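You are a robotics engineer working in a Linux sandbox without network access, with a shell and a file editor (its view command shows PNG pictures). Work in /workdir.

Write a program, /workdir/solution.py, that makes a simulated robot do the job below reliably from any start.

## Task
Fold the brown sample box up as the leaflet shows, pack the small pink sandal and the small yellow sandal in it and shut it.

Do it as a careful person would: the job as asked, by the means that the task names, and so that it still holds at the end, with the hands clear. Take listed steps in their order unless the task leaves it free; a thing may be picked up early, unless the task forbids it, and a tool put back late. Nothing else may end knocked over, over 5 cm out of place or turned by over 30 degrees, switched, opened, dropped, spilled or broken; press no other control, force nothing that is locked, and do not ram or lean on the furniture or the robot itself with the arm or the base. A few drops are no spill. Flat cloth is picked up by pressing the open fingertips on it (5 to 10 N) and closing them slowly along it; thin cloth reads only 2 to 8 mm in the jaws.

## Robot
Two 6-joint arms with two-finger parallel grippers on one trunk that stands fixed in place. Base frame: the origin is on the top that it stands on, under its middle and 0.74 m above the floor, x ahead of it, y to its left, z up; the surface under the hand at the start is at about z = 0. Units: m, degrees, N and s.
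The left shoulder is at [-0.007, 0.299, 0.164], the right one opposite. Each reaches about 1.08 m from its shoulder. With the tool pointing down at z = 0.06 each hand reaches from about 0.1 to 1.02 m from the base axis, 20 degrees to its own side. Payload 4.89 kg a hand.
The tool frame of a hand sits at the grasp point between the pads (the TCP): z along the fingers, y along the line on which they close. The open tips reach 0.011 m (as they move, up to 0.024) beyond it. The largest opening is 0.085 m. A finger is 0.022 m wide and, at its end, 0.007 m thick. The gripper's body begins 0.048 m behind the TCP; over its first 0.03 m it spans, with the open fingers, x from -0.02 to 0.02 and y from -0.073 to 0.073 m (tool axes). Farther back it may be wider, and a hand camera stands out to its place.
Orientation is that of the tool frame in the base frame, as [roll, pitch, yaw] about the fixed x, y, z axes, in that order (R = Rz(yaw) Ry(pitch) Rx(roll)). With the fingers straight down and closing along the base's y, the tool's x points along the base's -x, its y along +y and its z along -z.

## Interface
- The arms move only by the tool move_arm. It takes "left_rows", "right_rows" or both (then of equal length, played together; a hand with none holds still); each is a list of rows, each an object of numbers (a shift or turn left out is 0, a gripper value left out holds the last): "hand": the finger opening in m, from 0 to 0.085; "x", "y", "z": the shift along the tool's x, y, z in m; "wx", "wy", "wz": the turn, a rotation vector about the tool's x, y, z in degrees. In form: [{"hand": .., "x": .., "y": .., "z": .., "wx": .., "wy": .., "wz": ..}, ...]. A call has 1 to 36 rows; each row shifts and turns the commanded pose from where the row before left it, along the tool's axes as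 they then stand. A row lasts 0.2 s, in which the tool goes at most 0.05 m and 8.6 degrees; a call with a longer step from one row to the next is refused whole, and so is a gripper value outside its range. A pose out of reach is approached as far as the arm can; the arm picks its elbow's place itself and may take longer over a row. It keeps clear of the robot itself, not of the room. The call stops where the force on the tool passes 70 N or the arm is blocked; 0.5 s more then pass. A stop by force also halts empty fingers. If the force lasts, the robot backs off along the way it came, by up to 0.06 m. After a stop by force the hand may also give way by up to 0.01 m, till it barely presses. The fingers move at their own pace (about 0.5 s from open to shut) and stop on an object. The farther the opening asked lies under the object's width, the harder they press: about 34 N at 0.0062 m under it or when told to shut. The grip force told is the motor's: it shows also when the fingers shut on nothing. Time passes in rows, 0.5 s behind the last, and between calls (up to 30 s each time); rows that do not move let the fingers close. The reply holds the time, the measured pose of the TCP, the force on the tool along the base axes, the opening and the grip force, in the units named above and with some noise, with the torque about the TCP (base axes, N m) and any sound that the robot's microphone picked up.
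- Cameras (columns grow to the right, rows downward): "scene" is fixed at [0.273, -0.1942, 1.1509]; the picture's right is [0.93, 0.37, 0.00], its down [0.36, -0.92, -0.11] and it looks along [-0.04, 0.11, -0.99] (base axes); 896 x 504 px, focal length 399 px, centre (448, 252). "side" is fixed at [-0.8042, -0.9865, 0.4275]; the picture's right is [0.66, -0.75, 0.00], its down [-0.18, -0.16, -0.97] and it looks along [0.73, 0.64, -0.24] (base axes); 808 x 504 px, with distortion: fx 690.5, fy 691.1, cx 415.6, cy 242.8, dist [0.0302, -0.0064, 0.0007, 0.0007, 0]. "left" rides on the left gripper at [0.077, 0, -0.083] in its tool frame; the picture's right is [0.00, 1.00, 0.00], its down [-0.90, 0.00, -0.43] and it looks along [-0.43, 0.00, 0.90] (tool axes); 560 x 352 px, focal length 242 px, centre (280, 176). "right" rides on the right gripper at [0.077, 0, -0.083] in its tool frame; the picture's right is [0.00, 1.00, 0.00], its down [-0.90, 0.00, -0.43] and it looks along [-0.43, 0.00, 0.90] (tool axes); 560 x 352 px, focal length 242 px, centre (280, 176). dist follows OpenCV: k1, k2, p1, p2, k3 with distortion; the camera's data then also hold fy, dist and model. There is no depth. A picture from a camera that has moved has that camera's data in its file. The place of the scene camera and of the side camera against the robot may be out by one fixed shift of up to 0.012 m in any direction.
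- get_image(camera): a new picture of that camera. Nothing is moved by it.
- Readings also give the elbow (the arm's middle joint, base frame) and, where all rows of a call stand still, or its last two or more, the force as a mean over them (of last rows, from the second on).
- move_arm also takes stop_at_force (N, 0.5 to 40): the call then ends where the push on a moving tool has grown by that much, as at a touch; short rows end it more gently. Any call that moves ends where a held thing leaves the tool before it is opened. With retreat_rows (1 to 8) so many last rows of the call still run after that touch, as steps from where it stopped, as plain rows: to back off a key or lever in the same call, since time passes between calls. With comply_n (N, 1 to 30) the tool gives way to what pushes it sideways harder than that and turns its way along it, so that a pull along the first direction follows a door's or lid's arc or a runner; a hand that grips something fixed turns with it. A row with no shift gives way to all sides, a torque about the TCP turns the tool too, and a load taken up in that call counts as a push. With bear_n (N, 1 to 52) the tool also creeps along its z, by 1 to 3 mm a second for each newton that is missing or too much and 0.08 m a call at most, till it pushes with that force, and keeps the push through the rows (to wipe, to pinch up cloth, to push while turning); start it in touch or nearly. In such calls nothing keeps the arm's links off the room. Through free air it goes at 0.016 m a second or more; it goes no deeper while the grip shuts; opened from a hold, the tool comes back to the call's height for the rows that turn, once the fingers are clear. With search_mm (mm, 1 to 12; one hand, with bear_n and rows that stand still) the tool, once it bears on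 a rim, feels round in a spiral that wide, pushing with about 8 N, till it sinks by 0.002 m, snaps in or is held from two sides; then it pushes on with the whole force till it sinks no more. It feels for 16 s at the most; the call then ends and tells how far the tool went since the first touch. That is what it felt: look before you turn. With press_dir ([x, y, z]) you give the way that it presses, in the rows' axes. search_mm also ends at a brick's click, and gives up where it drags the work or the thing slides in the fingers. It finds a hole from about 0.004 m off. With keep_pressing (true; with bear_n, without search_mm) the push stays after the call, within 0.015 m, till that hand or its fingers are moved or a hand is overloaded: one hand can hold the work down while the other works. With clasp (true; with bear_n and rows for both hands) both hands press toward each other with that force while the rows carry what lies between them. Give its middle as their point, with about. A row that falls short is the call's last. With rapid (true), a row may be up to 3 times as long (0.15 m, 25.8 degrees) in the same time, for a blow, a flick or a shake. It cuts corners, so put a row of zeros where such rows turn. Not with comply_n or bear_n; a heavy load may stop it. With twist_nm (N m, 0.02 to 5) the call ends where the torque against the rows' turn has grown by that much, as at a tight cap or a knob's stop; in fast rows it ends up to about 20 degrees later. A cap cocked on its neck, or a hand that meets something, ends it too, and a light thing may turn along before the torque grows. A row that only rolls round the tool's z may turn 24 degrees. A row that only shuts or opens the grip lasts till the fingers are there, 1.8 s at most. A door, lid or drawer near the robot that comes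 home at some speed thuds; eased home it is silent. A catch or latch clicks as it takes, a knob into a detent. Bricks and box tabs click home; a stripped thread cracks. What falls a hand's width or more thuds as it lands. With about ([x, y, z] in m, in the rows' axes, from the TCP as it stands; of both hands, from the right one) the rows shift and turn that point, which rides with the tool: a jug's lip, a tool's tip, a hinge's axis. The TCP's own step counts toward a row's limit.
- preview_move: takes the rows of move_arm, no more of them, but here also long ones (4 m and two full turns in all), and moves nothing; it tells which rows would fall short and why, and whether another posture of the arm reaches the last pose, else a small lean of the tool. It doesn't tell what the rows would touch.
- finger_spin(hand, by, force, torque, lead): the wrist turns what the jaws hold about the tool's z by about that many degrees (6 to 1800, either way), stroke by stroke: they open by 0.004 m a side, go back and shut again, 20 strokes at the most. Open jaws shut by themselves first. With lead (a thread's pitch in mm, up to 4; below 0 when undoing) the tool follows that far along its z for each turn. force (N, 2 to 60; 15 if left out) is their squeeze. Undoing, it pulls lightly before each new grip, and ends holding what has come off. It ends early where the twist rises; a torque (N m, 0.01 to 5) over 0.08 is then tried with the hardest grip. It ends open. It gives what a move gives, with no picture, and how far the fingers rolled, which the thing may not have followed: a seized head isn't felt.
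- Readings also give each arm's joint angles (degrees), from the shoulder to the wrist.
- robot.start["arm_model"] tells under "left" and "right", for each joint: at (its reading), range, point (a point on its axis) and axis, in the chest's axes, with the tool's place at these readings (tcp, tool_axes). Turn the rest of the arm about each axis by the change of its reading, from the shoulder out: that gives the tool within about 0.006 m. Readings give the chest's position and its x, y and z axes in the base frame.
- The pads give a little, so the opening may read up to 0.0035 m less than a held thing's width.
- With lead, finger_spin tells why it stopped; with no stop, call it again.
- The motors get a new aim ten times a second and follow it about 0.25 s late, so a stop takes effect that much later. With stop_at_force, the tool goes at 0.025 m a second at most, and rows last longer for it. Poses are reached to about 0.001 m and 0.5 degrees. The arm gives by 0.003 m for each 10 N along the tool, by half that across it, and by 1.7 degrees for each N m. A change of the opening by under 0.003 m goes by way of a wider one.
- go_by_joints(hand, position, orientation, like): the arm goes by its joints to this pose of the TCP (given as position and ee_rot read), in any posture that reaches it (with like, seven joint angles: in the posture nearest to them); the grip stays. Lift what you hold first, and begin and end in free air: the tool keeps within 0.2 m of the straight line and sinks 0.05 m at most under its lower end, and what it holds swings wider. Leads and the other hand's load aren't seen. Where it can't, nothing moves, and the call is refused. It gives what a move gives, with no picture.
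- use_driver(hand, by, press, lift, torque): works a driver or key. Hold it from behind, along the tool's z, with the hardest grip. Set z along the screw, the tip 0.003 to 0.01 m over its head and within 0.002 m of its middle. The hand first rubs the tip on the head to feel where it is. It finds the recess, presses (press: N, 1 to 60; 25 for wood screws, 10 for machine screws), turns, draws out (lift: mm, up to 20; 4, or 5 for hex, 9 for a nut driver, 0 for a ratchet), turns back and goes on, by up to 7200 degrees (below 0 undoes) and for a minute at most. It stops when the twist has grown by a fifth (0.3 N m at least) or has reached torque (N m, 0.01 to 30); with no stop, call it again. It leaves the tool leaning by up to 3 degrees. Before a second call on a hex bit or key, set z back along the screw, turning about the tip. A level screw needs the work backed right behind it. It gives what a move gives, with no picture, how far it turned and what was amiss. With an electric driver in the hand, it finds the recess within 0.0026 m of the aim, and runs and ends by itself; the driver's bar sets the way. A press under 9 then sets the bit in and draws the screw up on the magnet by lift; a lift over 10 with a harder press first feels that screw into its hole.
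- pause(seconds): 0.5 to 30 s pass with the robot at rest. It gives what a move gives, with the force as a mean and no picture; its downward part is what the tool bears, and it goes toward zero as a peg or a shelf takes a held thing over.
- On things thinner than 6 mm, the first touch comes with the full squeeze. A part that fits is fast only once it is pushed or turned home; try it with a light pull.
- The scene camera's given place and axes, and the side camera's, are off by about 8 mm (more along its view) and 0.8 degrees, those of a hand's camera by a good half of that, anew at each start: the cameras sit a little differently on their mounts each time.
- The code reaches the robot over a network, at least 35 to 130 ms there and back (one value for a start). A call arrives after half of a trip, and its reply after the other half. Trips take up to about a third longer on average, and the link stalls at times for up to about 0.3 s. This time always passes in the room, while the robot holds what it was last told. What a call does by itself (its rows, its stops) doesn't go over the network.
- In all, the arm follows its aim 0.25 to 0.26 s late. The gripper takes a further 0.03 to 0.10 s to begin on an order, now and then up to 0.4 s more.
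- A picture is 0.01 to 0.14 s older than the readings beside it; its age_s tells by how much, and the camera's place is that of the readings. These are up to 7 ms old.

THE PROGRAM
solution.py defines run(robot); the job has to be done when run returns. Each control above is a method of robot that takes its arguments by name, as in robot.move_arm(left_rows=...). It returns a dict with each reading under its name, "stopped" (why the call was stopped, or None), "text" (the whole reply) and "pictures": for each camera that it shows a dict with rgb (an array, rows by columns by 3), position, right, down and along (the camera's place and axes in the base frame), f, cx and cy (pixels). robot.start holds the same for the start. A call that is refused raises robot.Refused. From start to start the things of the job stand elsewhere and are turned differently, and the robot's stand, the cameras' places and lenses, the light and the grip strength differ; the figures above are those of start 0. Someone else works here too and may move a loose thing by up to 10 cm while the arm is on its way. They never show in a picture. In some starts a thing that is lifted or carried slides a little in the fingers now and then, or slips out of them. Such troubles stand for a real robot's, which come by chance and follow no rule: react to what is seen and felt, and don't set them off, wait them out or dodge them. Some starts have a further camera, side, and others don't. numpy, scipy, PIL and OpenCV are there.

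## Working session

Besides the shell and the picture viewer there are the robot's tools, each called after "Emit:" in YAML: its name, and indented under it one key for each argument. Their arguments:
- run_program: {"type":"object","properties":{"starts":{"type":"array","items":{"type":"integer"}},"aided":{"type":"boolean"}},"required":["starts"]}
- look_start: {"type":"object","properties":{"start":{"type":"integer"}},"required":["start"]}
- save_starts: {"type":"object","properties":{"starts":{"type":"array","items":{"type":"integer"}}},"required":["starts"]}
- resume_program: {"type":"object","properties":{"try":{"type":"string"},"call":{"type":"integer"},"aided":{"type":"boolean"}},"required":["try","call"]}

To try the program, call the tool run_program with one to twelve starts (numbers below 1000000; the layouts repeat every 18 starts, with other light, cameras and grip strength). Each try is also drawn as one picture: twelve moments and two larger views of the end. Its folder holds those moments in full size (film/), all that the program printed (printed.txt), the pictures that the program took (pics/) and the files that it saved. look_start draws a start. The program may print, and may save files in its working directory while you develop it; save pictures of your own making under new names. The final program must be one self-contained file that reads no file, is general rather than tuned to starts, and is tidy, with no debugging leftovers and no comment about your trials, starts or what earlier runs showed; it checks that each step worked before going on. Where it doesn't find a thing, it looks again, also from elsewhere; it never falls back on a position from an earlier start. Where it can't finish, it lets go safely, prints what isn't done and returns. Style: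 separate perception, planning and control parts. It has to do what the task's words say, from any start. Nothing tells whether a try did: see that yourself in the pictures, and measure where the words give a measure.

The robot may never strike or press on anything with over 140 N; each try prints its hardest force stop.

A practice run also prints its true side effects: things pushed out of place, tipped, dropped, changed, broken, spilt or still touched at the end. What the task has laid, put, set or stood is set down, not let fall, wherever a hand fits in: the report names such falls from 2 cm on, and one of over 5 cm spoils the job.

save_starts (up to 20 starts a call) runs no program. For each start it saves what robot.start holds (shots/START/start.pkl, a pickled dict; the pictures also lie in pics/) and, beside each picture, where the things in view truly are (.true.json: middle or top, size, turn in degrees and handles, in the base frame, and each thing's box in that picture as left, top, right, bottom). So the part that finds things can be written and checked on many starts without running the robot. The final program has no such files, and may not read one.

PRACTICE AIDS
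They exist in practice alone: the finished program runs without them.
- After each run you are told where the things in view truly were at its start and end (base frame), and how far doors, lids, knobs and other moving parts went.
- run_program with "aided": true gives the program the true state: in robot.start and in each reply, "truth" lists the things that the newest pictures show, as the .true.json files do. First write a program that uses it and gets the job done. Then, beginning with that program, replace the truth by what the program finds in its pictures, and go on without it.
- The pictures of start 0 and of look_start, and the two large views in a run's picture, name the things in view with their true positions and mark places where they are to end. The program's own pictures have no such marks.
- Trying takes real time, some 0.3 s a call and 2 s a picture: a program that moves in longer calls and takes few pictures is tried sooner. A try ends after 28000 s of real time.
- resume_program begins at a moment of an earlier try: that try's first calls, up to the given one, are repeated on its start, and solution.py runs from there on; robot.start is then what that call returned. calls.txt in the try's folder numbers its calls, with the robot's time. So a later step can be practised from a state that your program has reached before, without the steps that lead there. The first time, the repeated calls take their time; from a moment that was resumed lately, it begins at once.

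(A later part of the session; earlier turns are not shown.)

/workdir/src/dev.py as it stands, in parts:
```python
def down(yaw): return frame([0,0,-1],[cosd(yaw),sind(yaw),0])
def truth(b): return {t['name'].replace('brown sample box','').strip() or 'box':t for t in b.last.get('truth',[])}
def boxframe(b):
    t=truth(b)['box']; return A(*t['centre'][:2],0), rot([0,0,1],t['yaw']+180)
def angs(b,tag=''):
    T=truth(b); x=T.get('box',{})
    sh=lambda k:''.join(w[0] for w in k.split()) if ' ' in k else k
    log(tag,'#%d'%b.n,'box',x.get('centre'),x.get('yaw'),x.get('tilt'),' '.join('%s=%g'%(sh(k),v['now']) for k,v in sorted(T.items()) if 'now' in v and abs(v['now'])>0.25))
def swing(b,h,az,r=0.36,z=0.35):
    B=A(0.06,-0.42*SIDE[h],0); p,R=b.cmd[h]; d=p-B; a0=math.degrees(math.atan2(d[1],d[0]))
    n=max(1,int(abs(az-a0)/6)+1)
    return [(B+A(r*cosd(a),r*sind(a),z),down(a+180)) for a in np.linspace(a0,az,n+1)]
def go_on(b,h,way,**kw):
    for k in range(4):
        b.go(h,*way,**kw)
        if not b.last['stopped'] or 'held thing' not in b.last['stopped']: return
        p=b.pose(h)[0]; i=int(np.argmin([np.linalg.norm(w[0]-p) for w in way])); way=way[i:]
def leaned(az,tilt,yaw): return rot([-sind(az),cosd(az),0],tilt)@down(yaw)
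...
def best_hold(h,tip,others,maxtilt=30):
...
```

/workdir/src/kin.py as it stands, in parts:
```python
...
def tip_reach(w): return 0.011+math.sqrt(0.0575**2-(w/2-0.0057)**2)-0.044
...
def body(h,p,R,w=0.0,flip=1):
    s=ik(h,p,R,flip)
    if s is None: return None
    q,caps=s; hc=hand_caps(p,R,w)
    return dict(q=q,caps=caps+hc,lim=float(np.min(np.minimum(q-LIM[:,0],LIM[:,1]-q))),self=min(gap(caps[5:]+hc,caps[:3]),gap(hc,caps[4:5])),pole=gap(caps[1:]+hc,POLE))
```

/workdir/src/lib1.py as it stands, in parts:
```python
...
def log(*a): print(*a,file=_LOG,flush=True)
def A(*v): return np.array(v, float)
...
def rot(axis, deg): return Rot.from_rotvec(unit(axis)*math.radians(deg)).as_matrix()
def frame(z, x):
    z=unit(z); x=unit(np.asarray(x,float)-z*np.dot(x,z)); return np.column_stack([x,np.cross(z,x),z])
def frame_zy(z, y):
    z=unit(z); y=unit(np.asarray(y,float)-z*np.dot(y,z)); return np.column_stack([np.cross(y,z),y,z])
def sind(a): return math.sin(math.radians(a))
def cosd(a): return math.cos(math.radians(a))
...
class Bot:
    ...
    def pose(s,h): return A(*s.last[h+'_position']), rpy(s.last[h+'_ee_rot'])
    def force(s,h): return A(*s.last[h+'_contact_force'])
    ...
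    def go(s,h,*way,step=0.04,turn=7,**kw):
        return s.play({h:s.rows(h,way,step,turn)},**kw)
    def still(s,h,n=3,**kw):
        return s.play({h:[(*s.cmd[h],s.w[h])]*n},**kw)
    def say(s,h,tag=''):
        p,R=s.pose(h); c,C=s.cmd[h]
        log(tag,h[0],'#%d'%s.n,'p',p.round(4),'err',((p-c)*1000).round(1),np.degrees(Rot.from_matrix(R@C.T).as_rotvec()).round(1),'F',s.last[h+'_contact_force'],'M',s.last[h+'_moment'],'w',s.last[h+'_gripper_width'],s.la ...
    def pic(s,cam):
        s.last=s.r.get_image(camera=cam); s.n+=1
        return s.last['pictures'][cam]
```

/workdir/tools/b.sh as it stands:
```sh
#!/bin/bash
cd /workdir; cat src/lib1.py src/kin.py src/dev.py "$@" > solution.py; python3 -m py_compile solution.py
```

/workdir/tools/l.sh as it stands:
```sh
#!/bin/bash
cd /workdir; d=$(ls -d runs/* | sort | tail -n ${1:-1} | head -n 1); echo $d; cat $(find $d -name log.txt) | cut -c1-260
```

View /workdir/v/a.jpg

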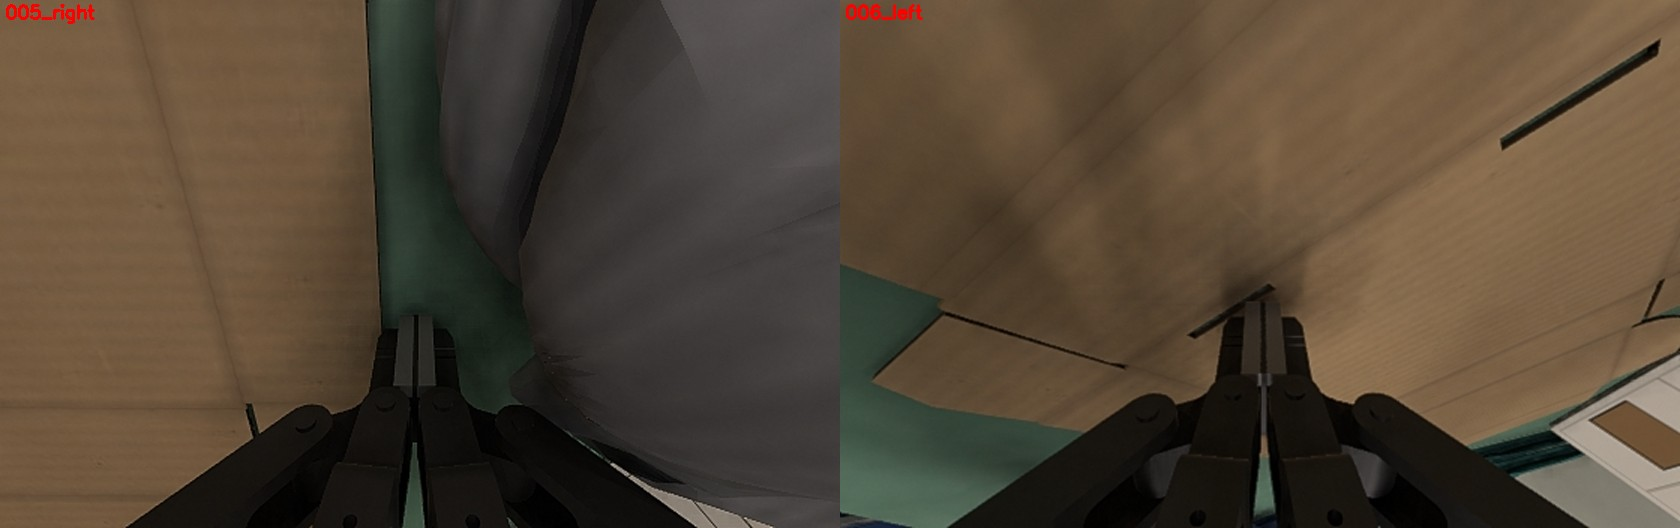

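```bash
cd /workdir/runs/009_start2/pics; python3 - <<'E'
import cv2,glob,numpy as np
fs=[f for f in sorted(glob.glob('*.png')) if not f.startswith('000')]
ims=[]
for f in fs:
    im=cv2.imread(f)[::-1,::-1][40:300,170:390].astype(float)
    im=(255*(im/255)**0.55).astype(np.uint8)
    ims.append(cv2.resize(im,None,fx=2.8,fy=2.8,interpolation=cv2.INTER_CUBIC))
cv2.imwrite('/workdir/v/a.jpg',np.hstack(ims))
E
```

```text
(no output)
```

View /workdir/v/a.jpg

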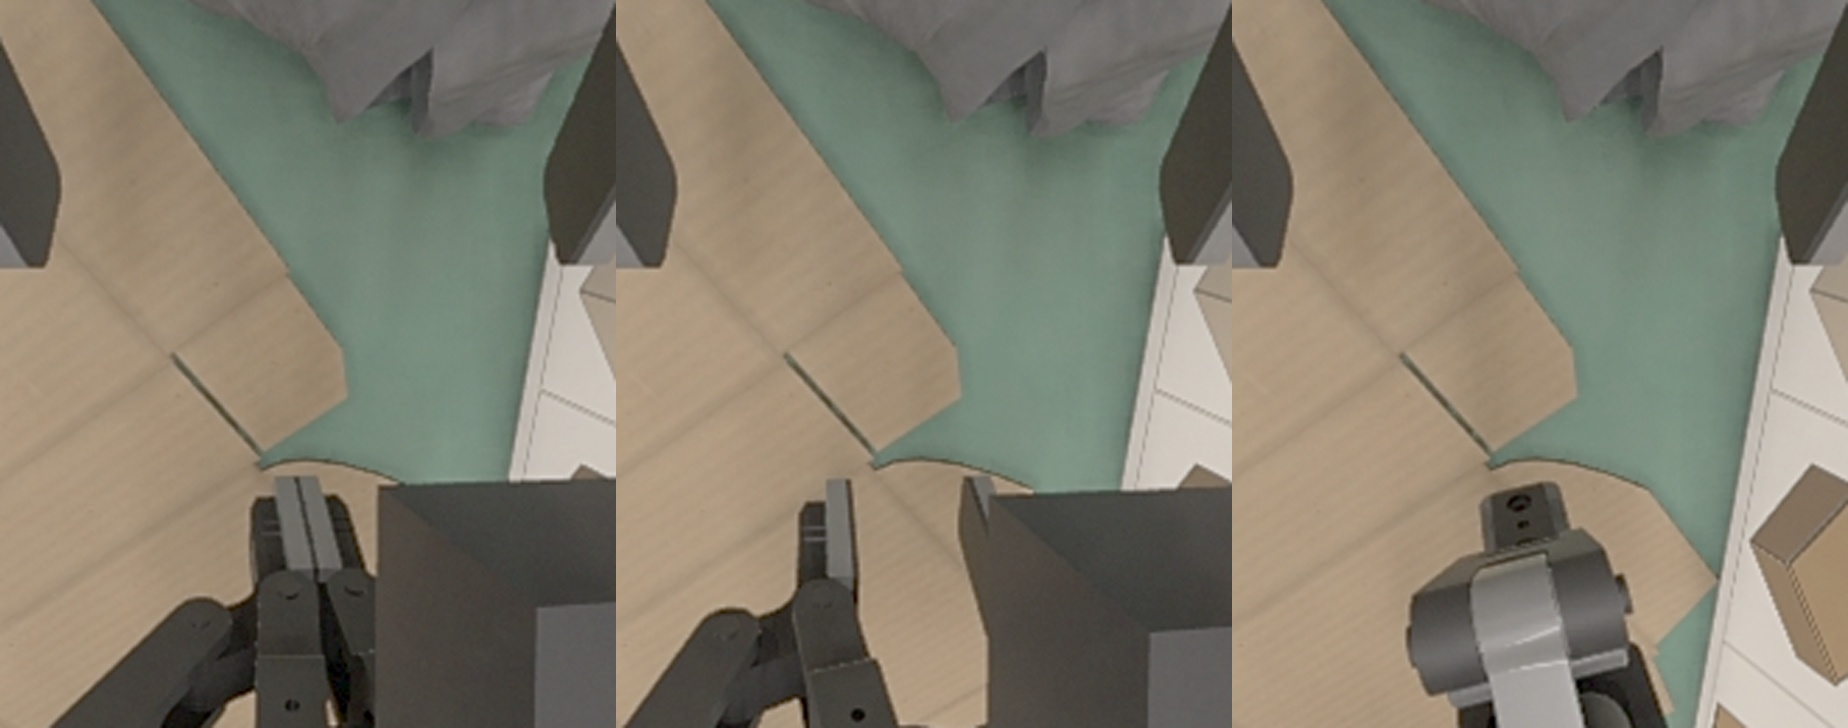

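```bash
cd /workdir; cat >> src/dev.py <<'E'
def fz(b,h,o,Rb,tag=''):
    p=Rb.T@(b.pose(h)[0]-o); c=Rb.T@(b.cmd[h][0]-o); F=Rb.T@b.force(h); T=truth(b)
    sh=lambda k:''.join(w[0] for w in k.split()) if ' ' in k else k
    x=T.get('box'); bx=(Rb.T@(A(*x['centre'])-o)*1000).round(1) if x else None
    log(tag,'#%d'%b.n,'cmd',(c*1000).round(1),'p',(p*1000).round(1),'F',F.round(1),'w',b.last[h+'_gripper_width'],'box',bx,x and x['yaw'],' '.join('%s=%g'%(sh(k),v['now']) for k,v in sorted(T.items()) if 'now' in v and abs(v['now'])>0.25))
E
cat > src/e1.py <<'E'
def run(robot):
    b=Bot(robot); o,Rb=boxframe(b); u,v,Z=Rb.T
    P=lambda a,c,z:o+a*u+c*v+z*Z
    R=frame_zy(-Z,u); vv=-0.05
    b.go('right',(A(0.42,-0.35,0.25),R,0.0),(P(0.172,vv,0.1),R))
    RH=leaned(120,25,90); tip=P(-0.05,0.07,0.003); z=RH[:,2]
    b.go('left',(A(0.25,0.05,0.25),RH,0.0),(tip-z*0.1,RH),(tip-z*0.024+Z*0.012,RH))
    b.go('left',(tip-z*0.024-Z*0.003,RH)); b.say('left'); angs(b)
    b.pic('right'); b.pic('side')
    H=[(None,None)]*3
    for name,R,half in [('y',frame_zy(-Z,u),0.0066),('x',frame(-Z,-u),0.011)]:
        e=0.160+half
        b.go('right',(P(e+0.003,vv,0.05),R),(P(e+0.003,vv,0.028),R))
        for zz in (0.0245,0.0235,0.0225):
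            b.go('right',(P(e+0.003,vv,zz),R),*H); fz(b,'right',o,Rb,name)
        zz=0.023
        for d in (0,0.001,0.002,0.003,0.004):
            b.go('right',(P(e-d,vv,zz),R),*H); fz(b,'right',o,Rb,name+str(d))
        L=0.058
        def at(a): a=math.radians(a); return P(e-d-L+L*math.cos(a),vv,zz+L*math.sin(a))
        for a0,a1 in [(0,3),(3,10),(10,25),(25,45)]:
            b.go('right',*[(at(a),R) for a in np.linspace(a0,a1,5)[1:]],*H); fz(b,'right',o,Rb,a1)
        b.go('right',(P(0.18,vv,0.07),R),*H); fz(b,'right',o,Rb,'rel')
        if truth(b)['left side']['now']>3: break
E
tools/b.sh src/e1.py
```

```text
(no output)
```

Emit:
run_program:
  starts: [2]
  aided: true

```text
start 2: the program ran to its end; ended at 54 s after 33 calls; force stops 0; side effects: sample box is still touched; picture: runs/010_start2/film.png
truly, at the start (base frame, m): brown sample box middle [0.231, -0.219, 0.002], turned -142.0 degrees; small pink sandal middle [0.132, 0.197, 0.015], turned 99.0 degrees; brown sample box inside top [0.232, -0.221, 0.003], turned -142.0 degrees; small yellow sandal middle [0.154, 0.043, 0.015], turned -4.0 degrees; grey t-shirt middle [0.43, -0.019, 0.047]; box leaflet middle [0.614, -0.329, 0.133], turned -86.0 degrees; brown sample box lid flap middle [0.434, -0.482, 0.002], turned to 0.0 degrees (shut 90.0, open 0.0); folded teal t-shirt middle [0.467, -0.724, 0.029], turned -89.0 degrees; brown sample box left side middle [0.334, -0.139, 0.002], turned to 0.0 degrees (shut 90.0, open 0.0); folded teal t-shirt middle [0.484, -0.719, 0.009], turned -91.0 degrees; jewel stud middle [0.438, 0.234, 0.022], turned 0.0 degrees; brown sample box left front ear middle [0.265, -0.05, 0.002], turned to -0.0 degrees (shut 90.0, open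 0.0); brown sample box left back ear middle [0.403, -0.228, 0.002], turned to 0.0 degrees (shut 90.0, open 0.0); brown sample box left lid wing middle [0.466, -0.328, 0.002], turned to 0.0 degrees (shut 90.0, open 0.0); bent shank middle [0.257, 0.212, 0.035], turned 0.0 degrees; brown sample box lid middle [0.37, -0.398, 0.002], turned to 0.0 degrees (shut 90.0, open 0.0)
truly, at the end (base frame, m): brown sample box middle [0.23, -0.222, 0.002], turned -143.0 degrees; small pink sandal middle [0.132, 0.197, 0.015], turned 99.0 degrees; brown sample box inside top [0.231, -0.223, 0.003], turned -143.0 degrees; small yellow sandal middle [0.154, 0.043, 0.015], turned -4.0 degrees; brown sample box front wall middle [0.16, -0.129, 0.002], turned to 0.3 degrees (shut 90.0, open 0.0); brown sample box wall top middle [0.141, -0.103, 0.002], turned to -0.0 degrees (shut 90.0, open 0.0); brown sample box right front ear middle [0.058, -0.21, 0.002], turned to 0.3 degrees (shut 90.0, open 0.0); brown sample box left side middle [0.334, -0.143, 0.002], turned to 0.6 degrees (shut 90.0, open 0.0); brown sample box left back ear middle [0.402, -0.233, 0.002], turned to -0.0 degrees (shut 90.0, open 0.0); brown sample box inner wall middle [0.121, -0.078, 0.002], turned to -0.0 degrees (shut 90.0, open 0.0); brown sample box right side middle [0.126, -0.3, 0.002], turned to 0.0 degrees (shut 90.0, open 0.0); grey t-shirt middle [0.43, -0.019, 0.047]; brown sample box left front ear middle [0.266, -0.053, 0.002], turned to 0.0 degrees (shut 90.0, open 0.0); brown sample box back wall middle [0.3, -0.314, 0.002], turned to -0.1 degrees (shut 90.0, open 0.0); brown sample box left lid wing middle [0.464, -0.333, 0.002], turned to 0.0 degrees (shut 90.0, open 0.0); brown sample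 box right back ear middle [0.194, -0.39, 0.002], turned to 0.0 degrees (shut 90.0, open 0.0)
truly, parts that move: brown sample box lid flap turns from 90 (shut) to 0 (open) degrees: 0 at the start, 0 to 0 on the way, 0 at the end; brown sample box left side turns from 90 (shut) to 0 (open) degrees: 0 at the start, 0 to 2.8 on the way, 0.6 at the end; brown sample box left front ear turns from 90 (shut) to 0 (open) degrees: -0 at the start, -0 to -0 on the way, 0 at the end; brown sample box left back ear turns from 90 (shut) to 0 (open) degrees: 0 at the start, 0 to 0 on the way, -0 at the end; brown sample box left lid wing turns from 90 (shut) to 0 (open) degrees: 0 at the start, 0 to 0 on the way, 0 at the end; brown sample box lid turns from 90 (shut) to 0 (open) degrees: 0 at the start, 0 to 0 on the way, 0 at the end; brown sample box back wall turns from 90 (shut) to 0 (open) degrees: -0 at the start, -0.1 to -0 on the way, -0.1 at the end; brown sample box front wall turns from 90 (shut) to 0 (open) degrees: -0 at the start, -0 to 0.3 on the way, 0.3 at the end
```

```bash
cd /workdir; tools/l.sh
```

```text
runs/010_start2
 l #3 p [ 0.1435 -0.1869  0.028 ] err [ 0.1 -1.1  6.2] [-0.3 -0.2  0.3] F [0.1, 0.9, 15.2] M [0.07, -0.06, 0.01] w 0.0 18.7
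 #3 box [0.231, -0.22, 0.002] -142.0 0 
y #7 cmd [169.6 -50.   24.5] p [169.2 -50.   25.4] F [-0.4 -0.1 -0.7] w 0.0002 box [-0.6 -0.8  2. ] -142.0 
y #8 cmd [169.6 -50.   23.5] p [169.3 -50.4  24.6] F [ 0.1 -1.1 -0.5] w 0.0002 box [-0.6 -0.8  2. ] -142.0 
y #9 cmd [169.6 -50.   22.5] p [169.1 -50.4  23.9] F [0.  0.5 0.7] w 0.0002 box [-0.6 -0.8  2. ] -142.0 
y0 #10 cmd [166.6 -50.   23. ] p [165.8 -50.1  23.9] F [ 0.2  1.  -1.5] w 0.0002 box [-0.6 -0.8  2. ] -142.0 
y0.001 #11 cmd [165.6 -50.   23. ] p [165.  -50.5  24. ] F [0.  0.2 0.5] w 0.0002 box [-0.6 -0.8  2. ] -142.0 
y0.002 #12 cmd [164.6 -50.   23. ] p [164.7 -50.1  23.9] F [ 1.9 -0.5  1.6] w 0.0002 box [-0.6 -0.8  2. ] -142.0 
y0.003 #13 cmd [163.6 -50.   23. ] p [163.9 -50.6  24.1] F [ 3.6 -0.4  0.1] w 0.0002 box [-0.6 -0.8  2. ] -142.0 ls=0.4
y0.004 #14 cmd [162.6 -50.   23. ] p [163.6 -50.7  23.9] F [ 4.7 -1.8  0. ] w 0.0002 box [-0.6 -0.8  2. ] -142.0 
3 #15 cmd [162.5 -50.   26. ] p [163.3 -50.3  26.6] F [ 4.3 -2.3  0.1] w 0.0002 box [-1.4 -0.2  2. ] -142.0 ls=2.6
10 #16 cmd [161.7 -50.   33.1] p [160.4 -49.9  33.5] F [0.6 0.7 0.2] w 0.0002 box [-2. -1.  2.] -143.0 fw=0.3 rfe=0.3
25 #17 cmd [157.2 -50.   47.5] p [156.1 -50.   48.7] F [-0.4 -0.5  0.7] w 0.0002 box [-2. -1.  2.] -143.0 fw=0.3 rfe=0.3
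45 #18 cmd [145.6 -50.   64. ] p [144.7 -50.5  64.4] F [ 0.3 -1.  -0.8] w 0.0002 box [-2. -1.  2.] -143.0 fw=0.3 rfe=0.3
rel #19 cmd [180. -50.  70.] p [179.9 -49.9  70.4] F [-0.   0.6  0.8] w 0.0002 box [-2. -1.  2.] -143.0 fw=0.3 rfe=0.3
x #21 cmd [174.  -50.   24.5] p [172.9 -49.9  26. ] F [ 0.4 -0.7 -0.2] w 0.0002 box [-2. -1.  2.] -143.0 fw=0.3 rfe=0.3
x #22 cmd [174.  -50.   23.5] p [172.9 -50.1  25.2] F [-0.1 -1.1  1. ] w 0.0002 box [-2. -1.  2.] -143.0 fw=0.3 rfe=0.3
x #23 cmd [174.  -50.   22.5] p [173.1 -50.   24.3] F [0.4 1.  0.3] w 0.0002 box [-2. -1.  2.] -143.0 fw=0.3 rfe=0.3
x0 #24 cmd [171. -50.  23.] p [170.3 -50.3  24.3] F [ 0.  -0.6 -0.8] w 0.0002 box [-2. -1.  2.] -143.0 fw=0.3 rfe=0.3
x0.001 #25 cmd [170. -50.  23.] p [169.4 -50.4  24.2] F [0.2 0.4 0.1] w 0.0002 box [-2. -1.  2.] -143.0 fw=0.3 rfe=0.3
x0.002 #26 cmd [169. -50.  23.] p [168.1 -50.5  24.1] F [0.1 0.4 0.2] w 0.0002 box [-2. -1.  2.] -143.0 fw=0.3 rfe=0.3
x0.003 #27 cmd [168. -50.  23.] p [167.8 -50.6  24.3] F [1.6 1.3 0.1] w 0.0002 box [-2. -1.  2.] -143.0 fw=0.3 rfe=0.3
x0.004 #28 cmd [167. -50.  23.] p [167.8 -50.6  24.3] F [ 3.3 -1.9 -0.9] w 0.0002 box [-2. -1.  2.] -143.0 fw=0.3 rfe=0.3
3 #29 cmd [166.9 -50.   26. ] p [167.5 -50.8  27.2] F [ 3.2 -1.  -0.3] w 0.0002 box [-2. -1.  2.] -143.0 fw=0.3 ls=2.8 rfe=0.3
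10 #30 cmd [166.1 -50.   33.1] p [165.5 -50.5  34.2] F [-0.3 -0.2 -0.2] w 0.0002 box [-2.6 -1.7  2. ] -143.0 fw=0.3 ls=0.6 rfe=0.3
25 #31 cmd [161.6 -50.   47.5] p [160.6 -49.7  49.2] F [-0.1 -0.1  1.4] w 0.0002 box [-2.6 -1.7  2. ] -143.0 fw=0.3 ls=0.6 rfe=0.3
45 #32 cmd [150. -50.  64.] p [149.2 -49.9  65.5] F [0.2 0.5 0.1] w 0.0002 box [-2.6 -1.7  2. ] -143.0 fw=0.3 ls=0.6 rfe=0.3
rel #33 cmd [180. -50.  70.] p [179.4 -50.3  71.4] F [-0.1 -0.2  0.2] w 0.0002 box [-2.6 -1.7  2. ] -143.0 fw=0.3 ls=0.6 rfe=0.3
```

```bash
cd /workdir; cat > /tmp/t.py <<'E'
import os; os.chdir('/tmp')
for f in 'lib1','kin','dev': exec(open(f'/workdir/src/{f}.py').read())
o=A(0.231,-0.219,0); u,v,Z=rot([0,0,1],38).T; P=lambda a,c,z:o+a*u+c*v+z*Z
for vv in (-0.02,0.02):
  R=frame_zy(-Z,-u)
  O=[body('right',P(a,vv,z),R) for a,z in [(0.175,0.1),(0.167,0.025),(0.06,0.07)]]
  for t in [(-0.02,vv),(-0.08,vv)]: print(t,best_hold('left',P(*t,0.003),O,40))
E
python3 /tmp/t.py
```

```text
(-0.02, -0.02) (np.float64(0.004914800606904978), 120, np.int64(40), 135)
(-0.08, -0.02) (np.float64(0.008616818685897174), 120, np.int64(30), 90)
(-0.02, 0.02) (np.float64(-0.00016420054176080699), 150, np.int64(30), 135)
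(-0.08, 0.02) (np.float64(0.019017539908356088), 120, np.int64(30), 135)
```

```bash
cd /workdir; cat > src/e1.py <<'E'
def run(robot):
    b=Bot(robot); o,Rb=boxframe(b); u,v,Z=Rb.T
    P=lambda a,c,z:o+a*u+c*v+z*Z
    R=frame_zy(-Z,-u); vv=0.0
    b.go('right',(A(0.42,-0.35,0.25),R,0.0),(P(0.172,vv,0.1),R))
    RH=leaned(120,30,120); tip=P(-0.08,vv,0.003); z=RH[:,2]
    b.go('left',(A(0.2,0.05,0.25),RH,0.0),(tip-z*0.1,RH),(tip-z*0.024+Z*0.012,RH))
    b.go('left',(tip-z*0.024-Z*0.003,RH)); b.say('left'); angs(b)
    b.pic('right'); b.pic('side')
    H=[(None,None)]*3
    e=0.165; zz=0.023; d=0.003
    b.go('right',(P(e+0.003,vv,0.028),R),(P(e+0.003,vv,zz),R))
    b.go('right',(P(e-d,vv,zz),R),*H); fz(b,'right',o,Rb)
    L=0.058
    def at(a): a=math.radians(a); return P(e-d-L+L*math.cos(a),vv,zz+L*math.sin(a))
    for a0,a1 in [(0,3),(3,6),(6,10),(10,20),(20,30),(30,45)]:
        b.go('right',*[(at(a),R) for a in np.linspace(a0,a1,4)[1:]],*H); fz(b,'right',o,Rb,a1)
    b.go('right',(P(0.18,vv,0.07),R),*H); fz(b,'right',o,Rb,'rel')
    b.still('right',15); fz(b,'right',o,Rb,'wait')
    b.pic('side')
E
tools/b.sh src/e1.py
```

```text
(no output)
```

Emit:
run_program:
  starts: [2]
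  aided: true

```text
start 2: the program ran to its end; ended at 30 s after 16 calls; force stops 0; side effects: sample box is still touched; picture: runs/011_start2/film.png
truly, at the start (base frame, m): brown sample box middle [0.231, -0.219, 0.002], turned -142.0 degrees; small pink sandal middle [0.132, 0.197, 0.015], turned 99.0 degrees; brown sample box inside top [0.232, -0.221, 0.003], turned -142.0 degrees; small yellow sandal middle [0.154, 0.043, 0.015], turned -4.0 degrees; grey t-shirt middle [0.43, -0.019, 0.047]; box leaflet middle [0.614, -0.329, 0.133], turned -86.0 degrees; brown sample box lid flap middle [0.434, -0.482, 0.002], turned to 0.0 degrees (shut 90.0, open 0.0); folded teal t-shirt middle [0.467, -0.724, 0.029], turned -89.0 degrees; brown sample box left side middle [0.334, -0.139, 0.002], turned to 0.0 degrees (shut 90.0, open 0.0); folded teal t-shirt middle [0.484, -0.719, 0.009], turned -91.0 degrees; jewel stud middle [0.438, 0.234, 0.022], turned 0.0 degrees; brown sample box left front ear middle [0.265, -0.05, 0.002], turned to -0.0 degrees (shut 90.0, open 0.0); brown sample box left back ear middle [0.403, -0.228, 0.002], turned to 0.0 degrees (shut 90.0, open 0.0); brown sample box left lid wing middle [0.466, -0.328, 0.002], turned to 0.0 degrees (shut 90.0, open 0.0); bent shank middle [0.257, 0.212, 0.035], turned 0.0 degrees; brown sample box lid middle [0.37, -0.398, 0.002], turned to 0.0 degrees (shut 90.0, open 0.0)
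truly, at the end (base frame, m): brown sample box middle [0.23, -0.221, 0.002], turned -142.0 degrees; small pink sandal middle [0.132, 0.197, 0.015], turned 99.0 degrees; brown sample box inside top [0.231, -0.222, 0.003], turned -142.0 degrees; small yellow sandal middle [0.154, 0.043, 0.015], turned -4.0 degrees; brown sample box right side middle [0.126, -0.301, 0.002], turned to 1.3 degrees (shut 90.0, open 0.0); brown sample box left side middle [0.333, -0.141, 0.004], turned to 4.4 degrees (shut 90.0, open 0.0); grey t-shirt middle [0.43, -0.019, 0.047]; brown sample box right front ear middle [0.058, -0.211, 0.002], turned to 0.0 degrees (shut 90.0, open 0.0); brown sample box front wall middle [0.159, -0.129, 0.002], turned to 0.0 degrees (shut 90.0, open 0.0); brown sample box right back ear middle [0.196, -0.389, 0.002], turned to 0.0 degrees (shut 90.0, open 0.0); brown sample box left front ear middle [0.264, -0.052, 0.004], turned to -0.1 degrees (shut 90.0, open 0.0); brown sample box left back ear middle [0.402, -0.23, 0.004], turned to -0.1 degrees (shut 90.0, open 0.0); brown sample box back wall middle [0.301, -0.312, 0.002], turned to 0.0 degrees (shut 90.0, open 0.0); brown sample box wall top middle [0.139, -0.103, 0.002], turned to -0.0 degrees (shut 90.0, open 0.0); brown sample box inner wall middle [0.12, -0.078, 0.002], turned to -0.0 degrees (shut 90.0, open 0.0); brown sample box right lid wing middle [0.276, -0.475, 0.002], turned to 0.6 degrees (shut 90.0, open 0.0)
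truly, parts that move: brown sample box lid flap turns from 90 (shut) to 0 (open) degrees: 0 at the start, 0 to 0 on the way, 0 at the end; brown sample box left side turns from 90 (shut) to 0 (open) degrees: 0 at the start, 0 to 11.7 on the way, 4.4 at the end; brown sample box left front ear turns from 90 (shut) to 0 (open) degrees: -0 at the start, -0.1 to -0 on the way, -0.1 at the end; brown sample box left back ear turns from 90 (shut) to 0 (open) degrees: 0 at the start, -0.1 to 0 on the way, -0.1 at the end; brown sample box left lid wing turns from 90 (shut) to 0 (open) degrees: 0 at the start, 0 to 0 on the way, 0 at the end; brown sample box lid turns from 90 (shut) to 0 (open) degrees: 0 at the start, 0 to 0 on the way, -0 at the end; brown sample box front wall turns from 90 (shut) to 0 (open) degrees: -0 at the start, -0 to 0.1 on the way, 0 at the end; brown sample box back wall turns from 90 (shut) to 0 (open) degrees: -0 at the start, -0 to 0.5 on the way, 0 at the end
```

```bash
cd /workdir; tools/l.sh
```

```text
runs/011_start2
  WARN #2 {'arms': (0.028, 'cpl-w2', 1, 21)}
 l #3 p [ 0.1621 -0.2589  0.0287] err [ 0.1 -1.   7.9] [-0.4 -0.3  0.1] F [-1.1, 2.3, 15.6] M [0.06, 0.02, 0.0] w 0.0 18.7
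 #3 box [0.231, -0.22, 0.002] -142.0 0 
 #7 cmd [162.  -0.  23.] p [163.9  -0.3  24.7] F [ 4.7  0.3 -0.5] w 0.0002 box [-0.6 -0.8  2. ] -142.0 ls=0.5
3 #8 cmd [161.9   0.   26. ] p [163.2  -0.6  27.1] F [5.4 0.7 0.1] w 0.0002 box [-0.6 -0.8  2. ] -142.0 ls=2.9
6 #9 cmd [161.7   0.   29.1] p [162.8   0.3  29.9] F [ 5.9  0.2 -0.8] w 0.0002 box [-1.4 -0.2  2. ] -142.0 ls=5.5
10 #10 cmd [161.1   0.   33.1] p [162.2   0.4  33.7] F [ 6.5 -0.3 -0.5] w 0.0002 box [-2. -1.  2.] -142.0 ls=8.5
20 #11 cmd [158.5  -0.   42.8] p [160.5   0.3  43.8] F [ 7.  -0.5 -2.1] w 0.0002 box [-2. -1.  5.] -142.0 bw=0.5 ls=11.7 rlw=0.5 rs=1.8
30 #12 cmd [154.2   0.   52. ] p [153.7   0.5  52.4] F [-0.6 -0.4 -0.2] w 0.0002 box [-1.4 -0.2  2. ] -142.0 ls=4.4 rlw=0.6 rs=1.3
45 #13 cmd [145.   0.  64.] p [144.6   0.2  64.6] F [-0.1 -0.4  0.4] w 0.0002 box [-1.4 -0.2  2. ] -142.0 ls=4.4 rlw=0.6 rs=1.3
rel #14 cmd [180.  -0.  70.] p [179.5   0.4  69.5] F [ 0.3 -0.6 -0.4] w 0.0002 box [-2. -1.  2.] -142.0 ls=4.4 rlw=0.6 rs=1.3
wait #15 cmd [180.  -0.  70.] p [179.6   0.3  69.6] F [-0.2  0.5  0.5] w 0.0002 box [-2. -1.  2.] -142.0 ls=4.4 rlw=0.6 rs=1.3
```

```bash
cd /workdir; cat > src/e1.py <<'E'
def run(robot):
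    b=Bot(robot); o,Rb=boxframe(b); u,v,Z=Rb.T
    P=lambda a,c,z:o+a*u+c*v+z*Z
    R=frame_zy(-Z,-u); vv=0.0
    b.go('right',(A(0.42,-0.35,0.25),R,0.0),(P(0.172,vv,0.1),R))
    RH=leaned(135,35,135); tip=P(0.01,vv,0.003); z=RH[:,2]
    b.go('left',(A(0.15,0.05,0.25),RH,0.0),(tip-z*0.1,RH),(tip-z*0.024+Z*0.015,RH))
    b.go('left',(tip-z*0.024-Z*0.005,RH)); b.say('left'); angs(b)
    b.pic('right'); b.pic('side')
    H=[(None,None)]*3
    e=0.165; zz=0.023; d=0.004
    b.go('right',(P(e+0.003,vv,0.028),R),(P(e+0.003,vv,zz),R))
    b.go('right',(P(e-d,vv,zz),R),*H); fz(b,'right',o,Rb)
    L=0.058
    def at(a): a=math.radians(a); return P(e-d-L+L*math.cos(a),vv,zz+L*math.sin(a))
    for a0,a1 in [(0,5),(5,10),(10,15),(15,20),(20,30),(30,40),(40,50)]:
        b.go('right',*[(at(a),R) for a in np.linspace(a0,a1,4)[1:]],*H); fz(b,'right',o,Rb,a1)
    b.go('right',(P(0.18,vv,0.07),R),*H); fz(b,'right',o,Rb,'rel')
    b.still('right',15); fz(b,'right',o,Rb,'wait')
    b.pic('side')
    b.go('right',(P(0.18,vv,0.15),R))
    b.go('left',(tip-z*0.2,RH)); fz(b,'right',o,Rb,'off')
E
tools/b.sh src/e1.py
```

```text
(no output)
```

Emit:
run_program:
  starts: [2]
  aided: true

```text
start 2: the program ran to its end; ended at 34 s after 19 calls; force stops 0; side effects: none; picture: runs/012_start2/film.png
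truly, at the start (base frame, m): brown sample box middle [0.231, -0.219, 0.002], turned -142.0 degrees; small pink sandal middle [0.132, 0.197, 0.015], turned 99.0 degrees; brown sample box inside top [0.232, -0.221, 0.003], turned -142.0 degrees; small yellow sandal middle [0.154, 0.043, 0.015], turned -4.0 degrees; grey t-shirt middle [0.43, -0.019, 0.047]; box leaflet middle [0.614, -0.329, 0.133], turned -86.0 degrees; brown sample box lid flap middle [0.434, -0.482, 0.002], turned to 0.0 degrees (shut 90.0, open 0.0); folded teal t-shirt middle [0.467, -0.724, 0.029], turned -89.0 degrees; brown sample box left side middle [0.334, -0.139, 0.002], turned to 0.0 degrees (shut 90.0, open 0.0); folded teal t-shirt middle [0.484, -0.719, 0.009], turned -91.0 degrees; jewel stud middle [0.438, 0.234, 0.022], turned 0.0 degrees; brown sample box left front ear middle [0.265, -0.05, 0.002], turned to -0.0 degrees (shut 90.0, open 0.0); brown sample box left back ear middle [0.403, -0.228, 0.002], turned to 0.0 degrees (shut 90.0, open 0.0); brown sample box left lid wing middle [0.466, -0.328, 0.002], turned to 0.0 degrees (shut 90.0, open 0.0); bent shank middle [0.257, 0.212, 0.035], turned 0.0 degrees; brown sample box lid middle [0.37, -0.398, 0.002], turned to 0.0 degrees (shut 90.0, open 0.0)
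truly, at the end (base frame, m): brown sample box middle [0.23, -0.219, 0.002], turned -142.0 degrees; small pink sandal middle [0.132, 0.197, 0.015], turned 99.0 degrees; brown sample box inside top [0.231, -0.22, 0.003], turned -142.0 degrees; small yellow sandal middle [0.154, 0.043, 0.015], turned -4.0 degrees; grey t-shirt middle [0.43, -0.019, 0.047]; brown sample box left side middle [0.333, -0.139, 0.003], turned to 3.6 degrees (shut 90.0, open 0.0); brown sample box front wall middle [0.159, -0.127, 0.002], turned to 0.1 degrees (shut 90.0, open 0.0); brown sample box wall top middle [0.139, -0.102, 0.002], turned to -0.0 degrees (shut 90.0, open 0.0); brown sample box inner wall middle [0.119, -0.077, 0.002], turned to -0.0 degrees (shut 90.0, open 0.0); brown sample box left front ear middle [0.264, -0.05, 0.003], turned to -0.0 degrees (shut 90.0, open 0.0); brown sample box left back ear middle [0.402, -0.228, 0.003], turned to 0.1 degrees (shut 90.0, open 0.0); brown sample box right front ear middle [0.058, -0.21, 0.002], turned to 0.0 degrees (shut 90.0, open 0.0); brown sample box right side middle [0.126, -0.299, 0.002], turned to 0.1 degrees (shut 90.0, open 0.0); brown sample box back wall middle [0.301, -0.311, 0.002], turned to 0.0 degrees (shut 90.0, open 0.0); brown sample box left lid wing middle [0.465, -0.327, 0.002], turned to 0.0 degrees (shut 90.0, open 0.0); brown sample box right back ear middle [0.195, -0.388, 0.002], turned to 0.1 degrees (shut 90.0, open 0.0)
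truly, parts that move: brown sample box lid flap turns from 90 (shut) to 0 (open) degrees: 0 at the start, 0 to 0 on the way, 0 at the end; brown sample box left side turns from 90 (shut) to 0 (open) degrees: 0 at the start, 0 to 19.5 on the way, 3.6 at the end; brown sample box left front ear turns from 90 (shut) to 0 (open) degrees: -0 at the start, -0 to -0 on the way, -0 at the end; brown sample box left back ear turns from 90 (shut) to 0 (open) degrees: 0 at the start, 0 to 0.1 on the way, 0.1 at the end; brown sample box left lid wing turns from 90 (shut) to 0 (open) degrees: 0 at the start, 0 to 0 on the way, 0 at the end; brown sample box lid turns from 90 (shut) to 0 (open) degrees: 0 at the start, 0 to 0 on the way, -0 at the end; brown sample box front wall turns from 90 (shut) to 0 (open) degrees: -0 at the start, -0 to 0.1 on the way, 0.1 at the end; brown sample box back wall turns from 90 (shut) to 0 (open) degrees: -0 at the start, -0 to -0 on the way, 0 at the end
```

```bash
cd /workdir; tools/l.sh
```

```text
runs/012_start2
  WARN #2 {'arms': (0.024, 'cpl-w2', 1, 19)}
 l #3 p [ 0.2293 -0.2041  0.0281] err [ 0.2 -1.  10.4] [-0.7 -0.5  0.3] F [-0.5, 4.4, 24.0] M [-0.02, -0.06, 0.01] w 0.0 18.2
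 #3 box [0.231, -0.22, 0.002] -142.0 0 
 #7 cmd [161.   0.  23.] p [163.4  -0.   24.9] F [ 8.1  0.9 -0.8] w 0.0002 box [-1.2 -1.6  2. ] -142.0 ls=0.8
5 #8 cmd [160.8   0.   28.1] p [162.9  -0.2  29. ] F [ 6.7 -2.5  0.3] w 0.0002 box [-1.2 -1.6  2. ] -142.0 ls=4.8
10 #9 cmd [160.1  -0.   33.1] p [162.   -0.3  34.8] F [ 7.1 -2.  -2.3] w 0.0002 box [-1.2 -1.6  2. ] -142.0 ls=10.3
15 #10 cmd [159.  -0.  38.] p [160.9  -0.1  39.1] F [ 9.  -2.3 -1.7] w 0.0002 box [-1.2 -1.6  2. ] -142.0 ls=14.7
20 #11 cmd [157.5  -0.   42.8] p [159.5  -0.2  43.8] F [ 8.  -0.9 -2. ] w 0.0002 box [-1.2 -1.6  2. ] -142.0 ls=19.5
30 #12 cmd [153.2   0.   52. ] p [152.5  -0.4  52.9] F [-0.6 -0.1  0.3] w 0.0002 box [-1.2 -1.6  2. ] -142.0 ls=3.6
40 #13 cmd [147.4   0.   60.3] p [146.7  -0.2  61.3] F [-0.5  0.4 -0.9] w 0.0002 box [-1.2 -1.6  2. ] -142.0 ls=3.6
50 #14 cmd [140.3  -0.   67.4] p [139.8  -0.1  68.2] F [-0.1 -0.6 -0.1] w 0.0002 box [-1.2 -1.6  2. ] -142.0 ls=3.6
rel #15 cmd [180.  -0.  70.] p [179.6   0.8  70.7] F [ 0.6 -0.6 -0.4] w 0.0002 box [-1.2 -1.6  2. ] -142.0 ls=3.6
wait #16 cmd [180.  -0.  70.] p [179.6   0.8  70.7] F [-0.4  0.3 -0.9] w 0.0002 box [-1.2 -1.6  2. ] -142.0 ls=3.6
off #19 cmd [180.  -0. 150.] p [179.3   0.8 150.6] F [0.4 0.4 0.1] w 0.0002 box [-0.8  0.6  2. ] -142.0 ls=3.6
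```

```bash
cd /workdir; cat > src/e1.py <<'E'
def run(robot):
    b=Bot(robot); o,Rb=boxframe(b); u,v,Z=Rb.T
    P=lambda a,c,z:o+a*u+c*v+z*Z
    R=frame_zy(-Z,-u); vv=0.0
    b.go('right',(A(0.42,-0.35,0.25),R,0.0),(P(0.172,vv,0.1),R))
    RH=leaned(135,35,135); tip=P(0.0,vv,0.003); z=RH[:,2]
    b.go('left',(A(0.15,0.05,0.25),RH,0.0),(tip-z*0.1,RH),(tip-z*0.024+Z*0.015,RH))
    b.go('left',(tip-z*0.024-Z*0.008,RH)); b.say('left'); angs(b)
    b.pic('right'); b.pic('side')
    H=[(None,None)]*4
    e=0.165; zz=0.0225; d=0.008
    b.go('right',(P(e+0.003,vv,0.028),R),(P(e+0.003,vv,zz),R))
    b.go('right',(P(e-d,vv,zz),R),*H); fz(b,'right',o,Rb)
    L=0.058-d
    def at(a): return P(e-0.058+L*cosd(a),vv,zz+(L+0.002)*sind(a))
    for a0,a1 in [(0,10),(10,20),(20,30),(30,40),(40,50),(50,60)]:
        b.go('right',*[(at(a),R) for a in np.linspace(a0,a1,4)[1:]],*H); fz(b,'right',o,Rb,a1)
    b.go('right',(at(60)+0.01*(u*0.5+Z*0.86),R),*H); fz(b,'right',o,Rb,'rel')
    b.go('right',(P(0.18,vv,0.09),R),*H); fz(b,'right',o,Rb,'rel')
    b.still('right',15); fz(b,'right',o,Rb,'wait')
    b.pic('side')
    b.go('right',(P(0.18,vv,0.15),R))
    b.go('left',(tip-z*0.2,RH)); fz(b,'right',o,Rb,'off')
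E
tools/b.sh src/e1.py
```

```text
(no output)
```

Emit:
run_program:
  starts: [2]
  aided: true

```text
start 2: the program ran to its end; ended at 35 s after 19 calls; force stops 0; side effects: none; picture: runs/013_start2/film.png
truly, at the start (base frame, m): brown sample box middle [0.231, -0.219, 0.002], turned -142.0 degrees; small pink sandal middle [0.132, 0.197, 0.015], turned 99.0 degrees; brown sample box inside top [0.232, -0.221, 0.003], turned -142.0 degrees; small yellow sandal middle [0.154, 0.043, 0.015], turned -4.0 degrees; grey t-shirt middle [0.43, -0.019, 0.047]; box leaflet middle [0.614, -0.329, 0.133], turned -86.0 degrees; brown sample box lid flap middle [0.434, -0.482, 0.002], turned to 0.0 degrees (shut 90.0, open 0.0); folded teal t-shirt middle [0.467, -0.724, 0.029], turned -89.0 degrees; brown sample box left side middle [0.334, -0.139, 0.002], turned to 0.0 degrees (shut 90.0, open 0.0); folded teal t-shirt middle [0.484, -0.719, 0.009], turned -91.0 degrees; jewel stud middle [0.438, 0.234, 0.022], turned 0.0 degrees; brown sample box left front ear middle [0.265, -0.05, 0.002], turned to -0.0 degrees (shut 90.0, open 0.0); brown sample box left back ear middle [0.403, -0.228, 0.002], turned to 0.0 degrees (shut 90.0, open 0.0); brown sample box left lid wing middle [0.466, -0.328, 0.002], turned to 0.0 degrees (shut 90.0, open 0.0); bent shank middle [0.257, 0.212, 0.035], turned 0.0 degrees; brown sample box lid middle [0.37, -0.398, 0.002], turned to 0.0 degrees (shut 90.0, open 0.0)
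truly, at the end (base frame, m): brown sample box middle [0.227, -0.219, 0.002], turned -142.0 degrees; small pink sandal middle [0.132, 0.197, 0.015], turned 99.0 degrees; brown sample box inside top [0.228, -0.22, 0.003], turned -142.0 degrees; small yellow sandal middle [0.154, 0.043, 0.015], turned -4.0 degrees; brown sample box left side middle [0.328, -0.141, 0.014], turned to 25.7 degrees (shut 90.0, open 0.0); grey t-shirt middle [0.43, -0.019, 0.047]; brown sample box front wall middle [0.157, -0.127, 0.002], turned to 0.0 degrees (shut 90.0, open 0.0); brown sample box wall top middle [0.137, -0.102, 0.002], turned to 0.0 degrees (shut 90.0, open 0.0); brown sample box inner wall middle [0.117, -0.076, 0.002], turned to 0.0 degrees (shut 90.0, open 0.0); brown sample box left back ear middle [0.397, -0.23, 0.014], turned to 0.2 degrees (shut 90.0, open 0.0); brown sample box left front ear middle [0.259, -0.052, 0.014], turned to 0.1 degrees (shut 90.0, open 0.0); brown sample box right front ear middle [0.055, -0.21, 0.002], turned to 0.1 degrees (shut 90.0, open 0.0); brown sample box right side middle [0.124, -0.299, 0.002], turned to 0.2 degrees (shut 90.0, open 0.0); brown sample box back wall middle [0.298, -0.31, 0.002], turned to 0.1 degrees (shut 90.0, open 0.0); brown sample box left lid wing middle [0.463, -0.327, 0.002], turned to 0.0 degrees (shut 90.0, open 0.0); brown sample box right back ear middle [0.193, -0.388, 0.002], turned to 0.3 degrees (shut 90.0, open 0.0)
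truly, parts that move: brown sample box lid flap turns from 90 (shut) to 0 (open) degrees: 0 at the start, 0 to 0 on the way, 0 at the end; brown sample box left side turns from 90 (shut) to 0 (open) degrees: 0 at the start, 0 to 56.9 on the way, 25.7 at the end; brown sample box left front ear turns from 90 (shut) to 0 (open) degrees: -0 at the start, -0 to 0.1 on the way, 0.1 at the end; brown sample box left back ear turns from 90 (shut) to 0 (open) degrees: 0 at the start, 0 to 0.2 on the way, 0.2 at the end; brown sample box left lid wing turns from 90 (shut) to 0 (open) degrees: 0 at the start, 0 to 0 on the way, 0 at the end; brown sample box lid turns from 90 (shut) to 0 (open) degrees: 0 at the start, -0.1 to 0 on the way, -0.1 at the end; brown sample box front wall turns from 90 (shut) to 0 (open) degrees: -0 at the start, -0 to 0.1 on the way, 0 at the end; brown sample box back wall turns from 90 (shut) to 0 (open) degrees: -0 at the start, -0 to 0.1 on the way, 0.1 at the end
```

```bash
cd /workdir; tools/l.sh
```

```text
runs/013_start2
  WARN #2 {'arms': (0.024, 'cpl-w2', 1, 19)}
 l #3 p [ 0.2212 -0.2095  0.0282] err [-0.1 -0.2 13.5] [-0.8 -0.3  0.2] F [-1.6, 5.1, 29.9] M [0.06, -0.05, 0.01] w 0.0 18.7
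 #3 box [0.231, -0.22, 0.002] -142.0 0 
 #7 cmd [157.   -0.   22.5] p [161.1  -0.1  24.6] F [11.4 -0.9  0.4] w 0.0002 box [-2.8 -0.3  2. ] -142.0 ls=0.7 rbe=0.3
10 #8 cmd [156.2   0.   31.5] p [159.8  -0.8  33.4] F [11.3 -0.3  0. ] w 0.0002 box [-3.4 -1.1  2. ] -142.0 ls=9.5 rbe=0.3
20 #9 cmd [154.    0.   40.3] p [157.2  -0.5  42.6] F [12.2  0.1  0.6] w 0.0002 box [-3.4 -1.1  2. ] -142.0 ls=19 rbe=0.3
30 #10 cmd [150.3  -0.   48.5] p [153.4  -0.3  50.7] F [12.6 -0.8  2.8] w 0.0002 box [-3.4 -1.1  2. ] -142.0 ls=28.1 rbe=0.3
40 #11 cmd [145.3   0.   55.9] p [148.4  -0.6  59.1] F [ 9.6 -1.3  3. ] w 0.0002 box [-3.4 -1.1  2. ] -142.0 ls=37.5 rbe=0.3
50 #12 cmd [139.1  -0.   62.3] p [142.2  -0.6  66. ] F [ 9.2 -0.7  4.7] w 0.0002 box [-3.4 -1.1  2. ] -142.0 ls=46.9 rbe=0.3
60 #13 cmd [132.   -0.   67.5] p [134.   -0.4  72.2] F [ 8.5 -1.4  7.3] w 0.0002 box [-3.4 -1.1  2. ] -142.0 ls=56.9 rbe=0.3
rel #14 cmd [137.   -0.   76.1] p [136.1   0.1  77.3] F [-0.1 -0.2 -0.1] w 0.0002 box [-3.4 -1.1  2. ] -142.0 ls=25.7 rbe=0.3
rel #15 cmd [180.  -0.  90.] p [179.6   1.   90.5] F [ 0.6 -0.6 -0.4] w 0.0002 box [-3.4 -1.1  2. ] -142.0 ls=25.7 rbe=0.3
wait #16 cmd [180.  -0.  90.] p [179.6   1.   90.5] F [-0.4  0.3 -0.9] w 0.0002 box [-3.4 -1.1  2. ] -142.0 ls=25.7 rbe=0.3
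off #19 cmd [180.  -0. 150.] p [179.2   0.8 150.3] F [0.3 0.8 0.2] w 0.0002 box [-3.2  2.5  2. ] -142.0 ls=25.7 rbe=0.3
```

```bash
cd /workdir; cat > src/e1.py <<'E'
def run(robot):
    b=Bot(robot); b.pic('side'); o,Rb=boxframe(b); u,v,Z=Rb.T
    P=lambda a,c,z:o+a*u+c*v+z*Z
    b.go('left',(A(0.3,0.1,0.3),down(150),0.03))
    b.go('right',(b.cmd['right'][0]+Z*0.1,None),*swing(b,'right',-145),step=0.05,turn=8.5)
    h='left'; vv=-0.055; H=[(None,None)]*3
    def at(a,r,w,off=0):
        d=u*cosd(a)+Z*sind(a); n=-u*sind(a)+Z*cosd(a)
        return P(0.1015,vv,0.002)+d*(r+tip_reach(w))+n*off, frame_zy(-d,-n), w
    b.go(h,(P(0.1,vv,0.25),at(90,0,0)[1],0.04),at(60,0.12,0.04),at(42,0.075,0.04,-0.008),at(42,0.026,0.04,-0.008)); fz(b,h,o,Rb,'at')
    b.pic(h)
    b.go(h,at(42,0.026,0.0),*H); fz(b,h,o,Rb,'grip')
    a=42
    for top in (92,115,140,150):
        go_on(b,h,[at(x,0.026,0.0) for x in np.linspace(a,top,8)[1:]]); b.still(h); fz(b,h,o,Rb,top); b.say(h)
        # unload by turning back
        for back in (20,35,50):
            go_on(b,h,[at(top-back,0.026,0.0)]); fz(b,h,o,Rb,'back'); b.say(h)
        a=top-50
        b.go(h,at(a,0.026,0.04),*H); fz(b,h,o,Rb,'free')
        b.go(h,at(a,0.026,0.0),*H)
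    b.pic('side')
E
tools/b.sh src/e1.py; tail -n 3 runs/013_start2/calls.txt
```

```text
17 32.8 s get_image
18 33.9 s move_arm
19 35.5 s move_arm
```

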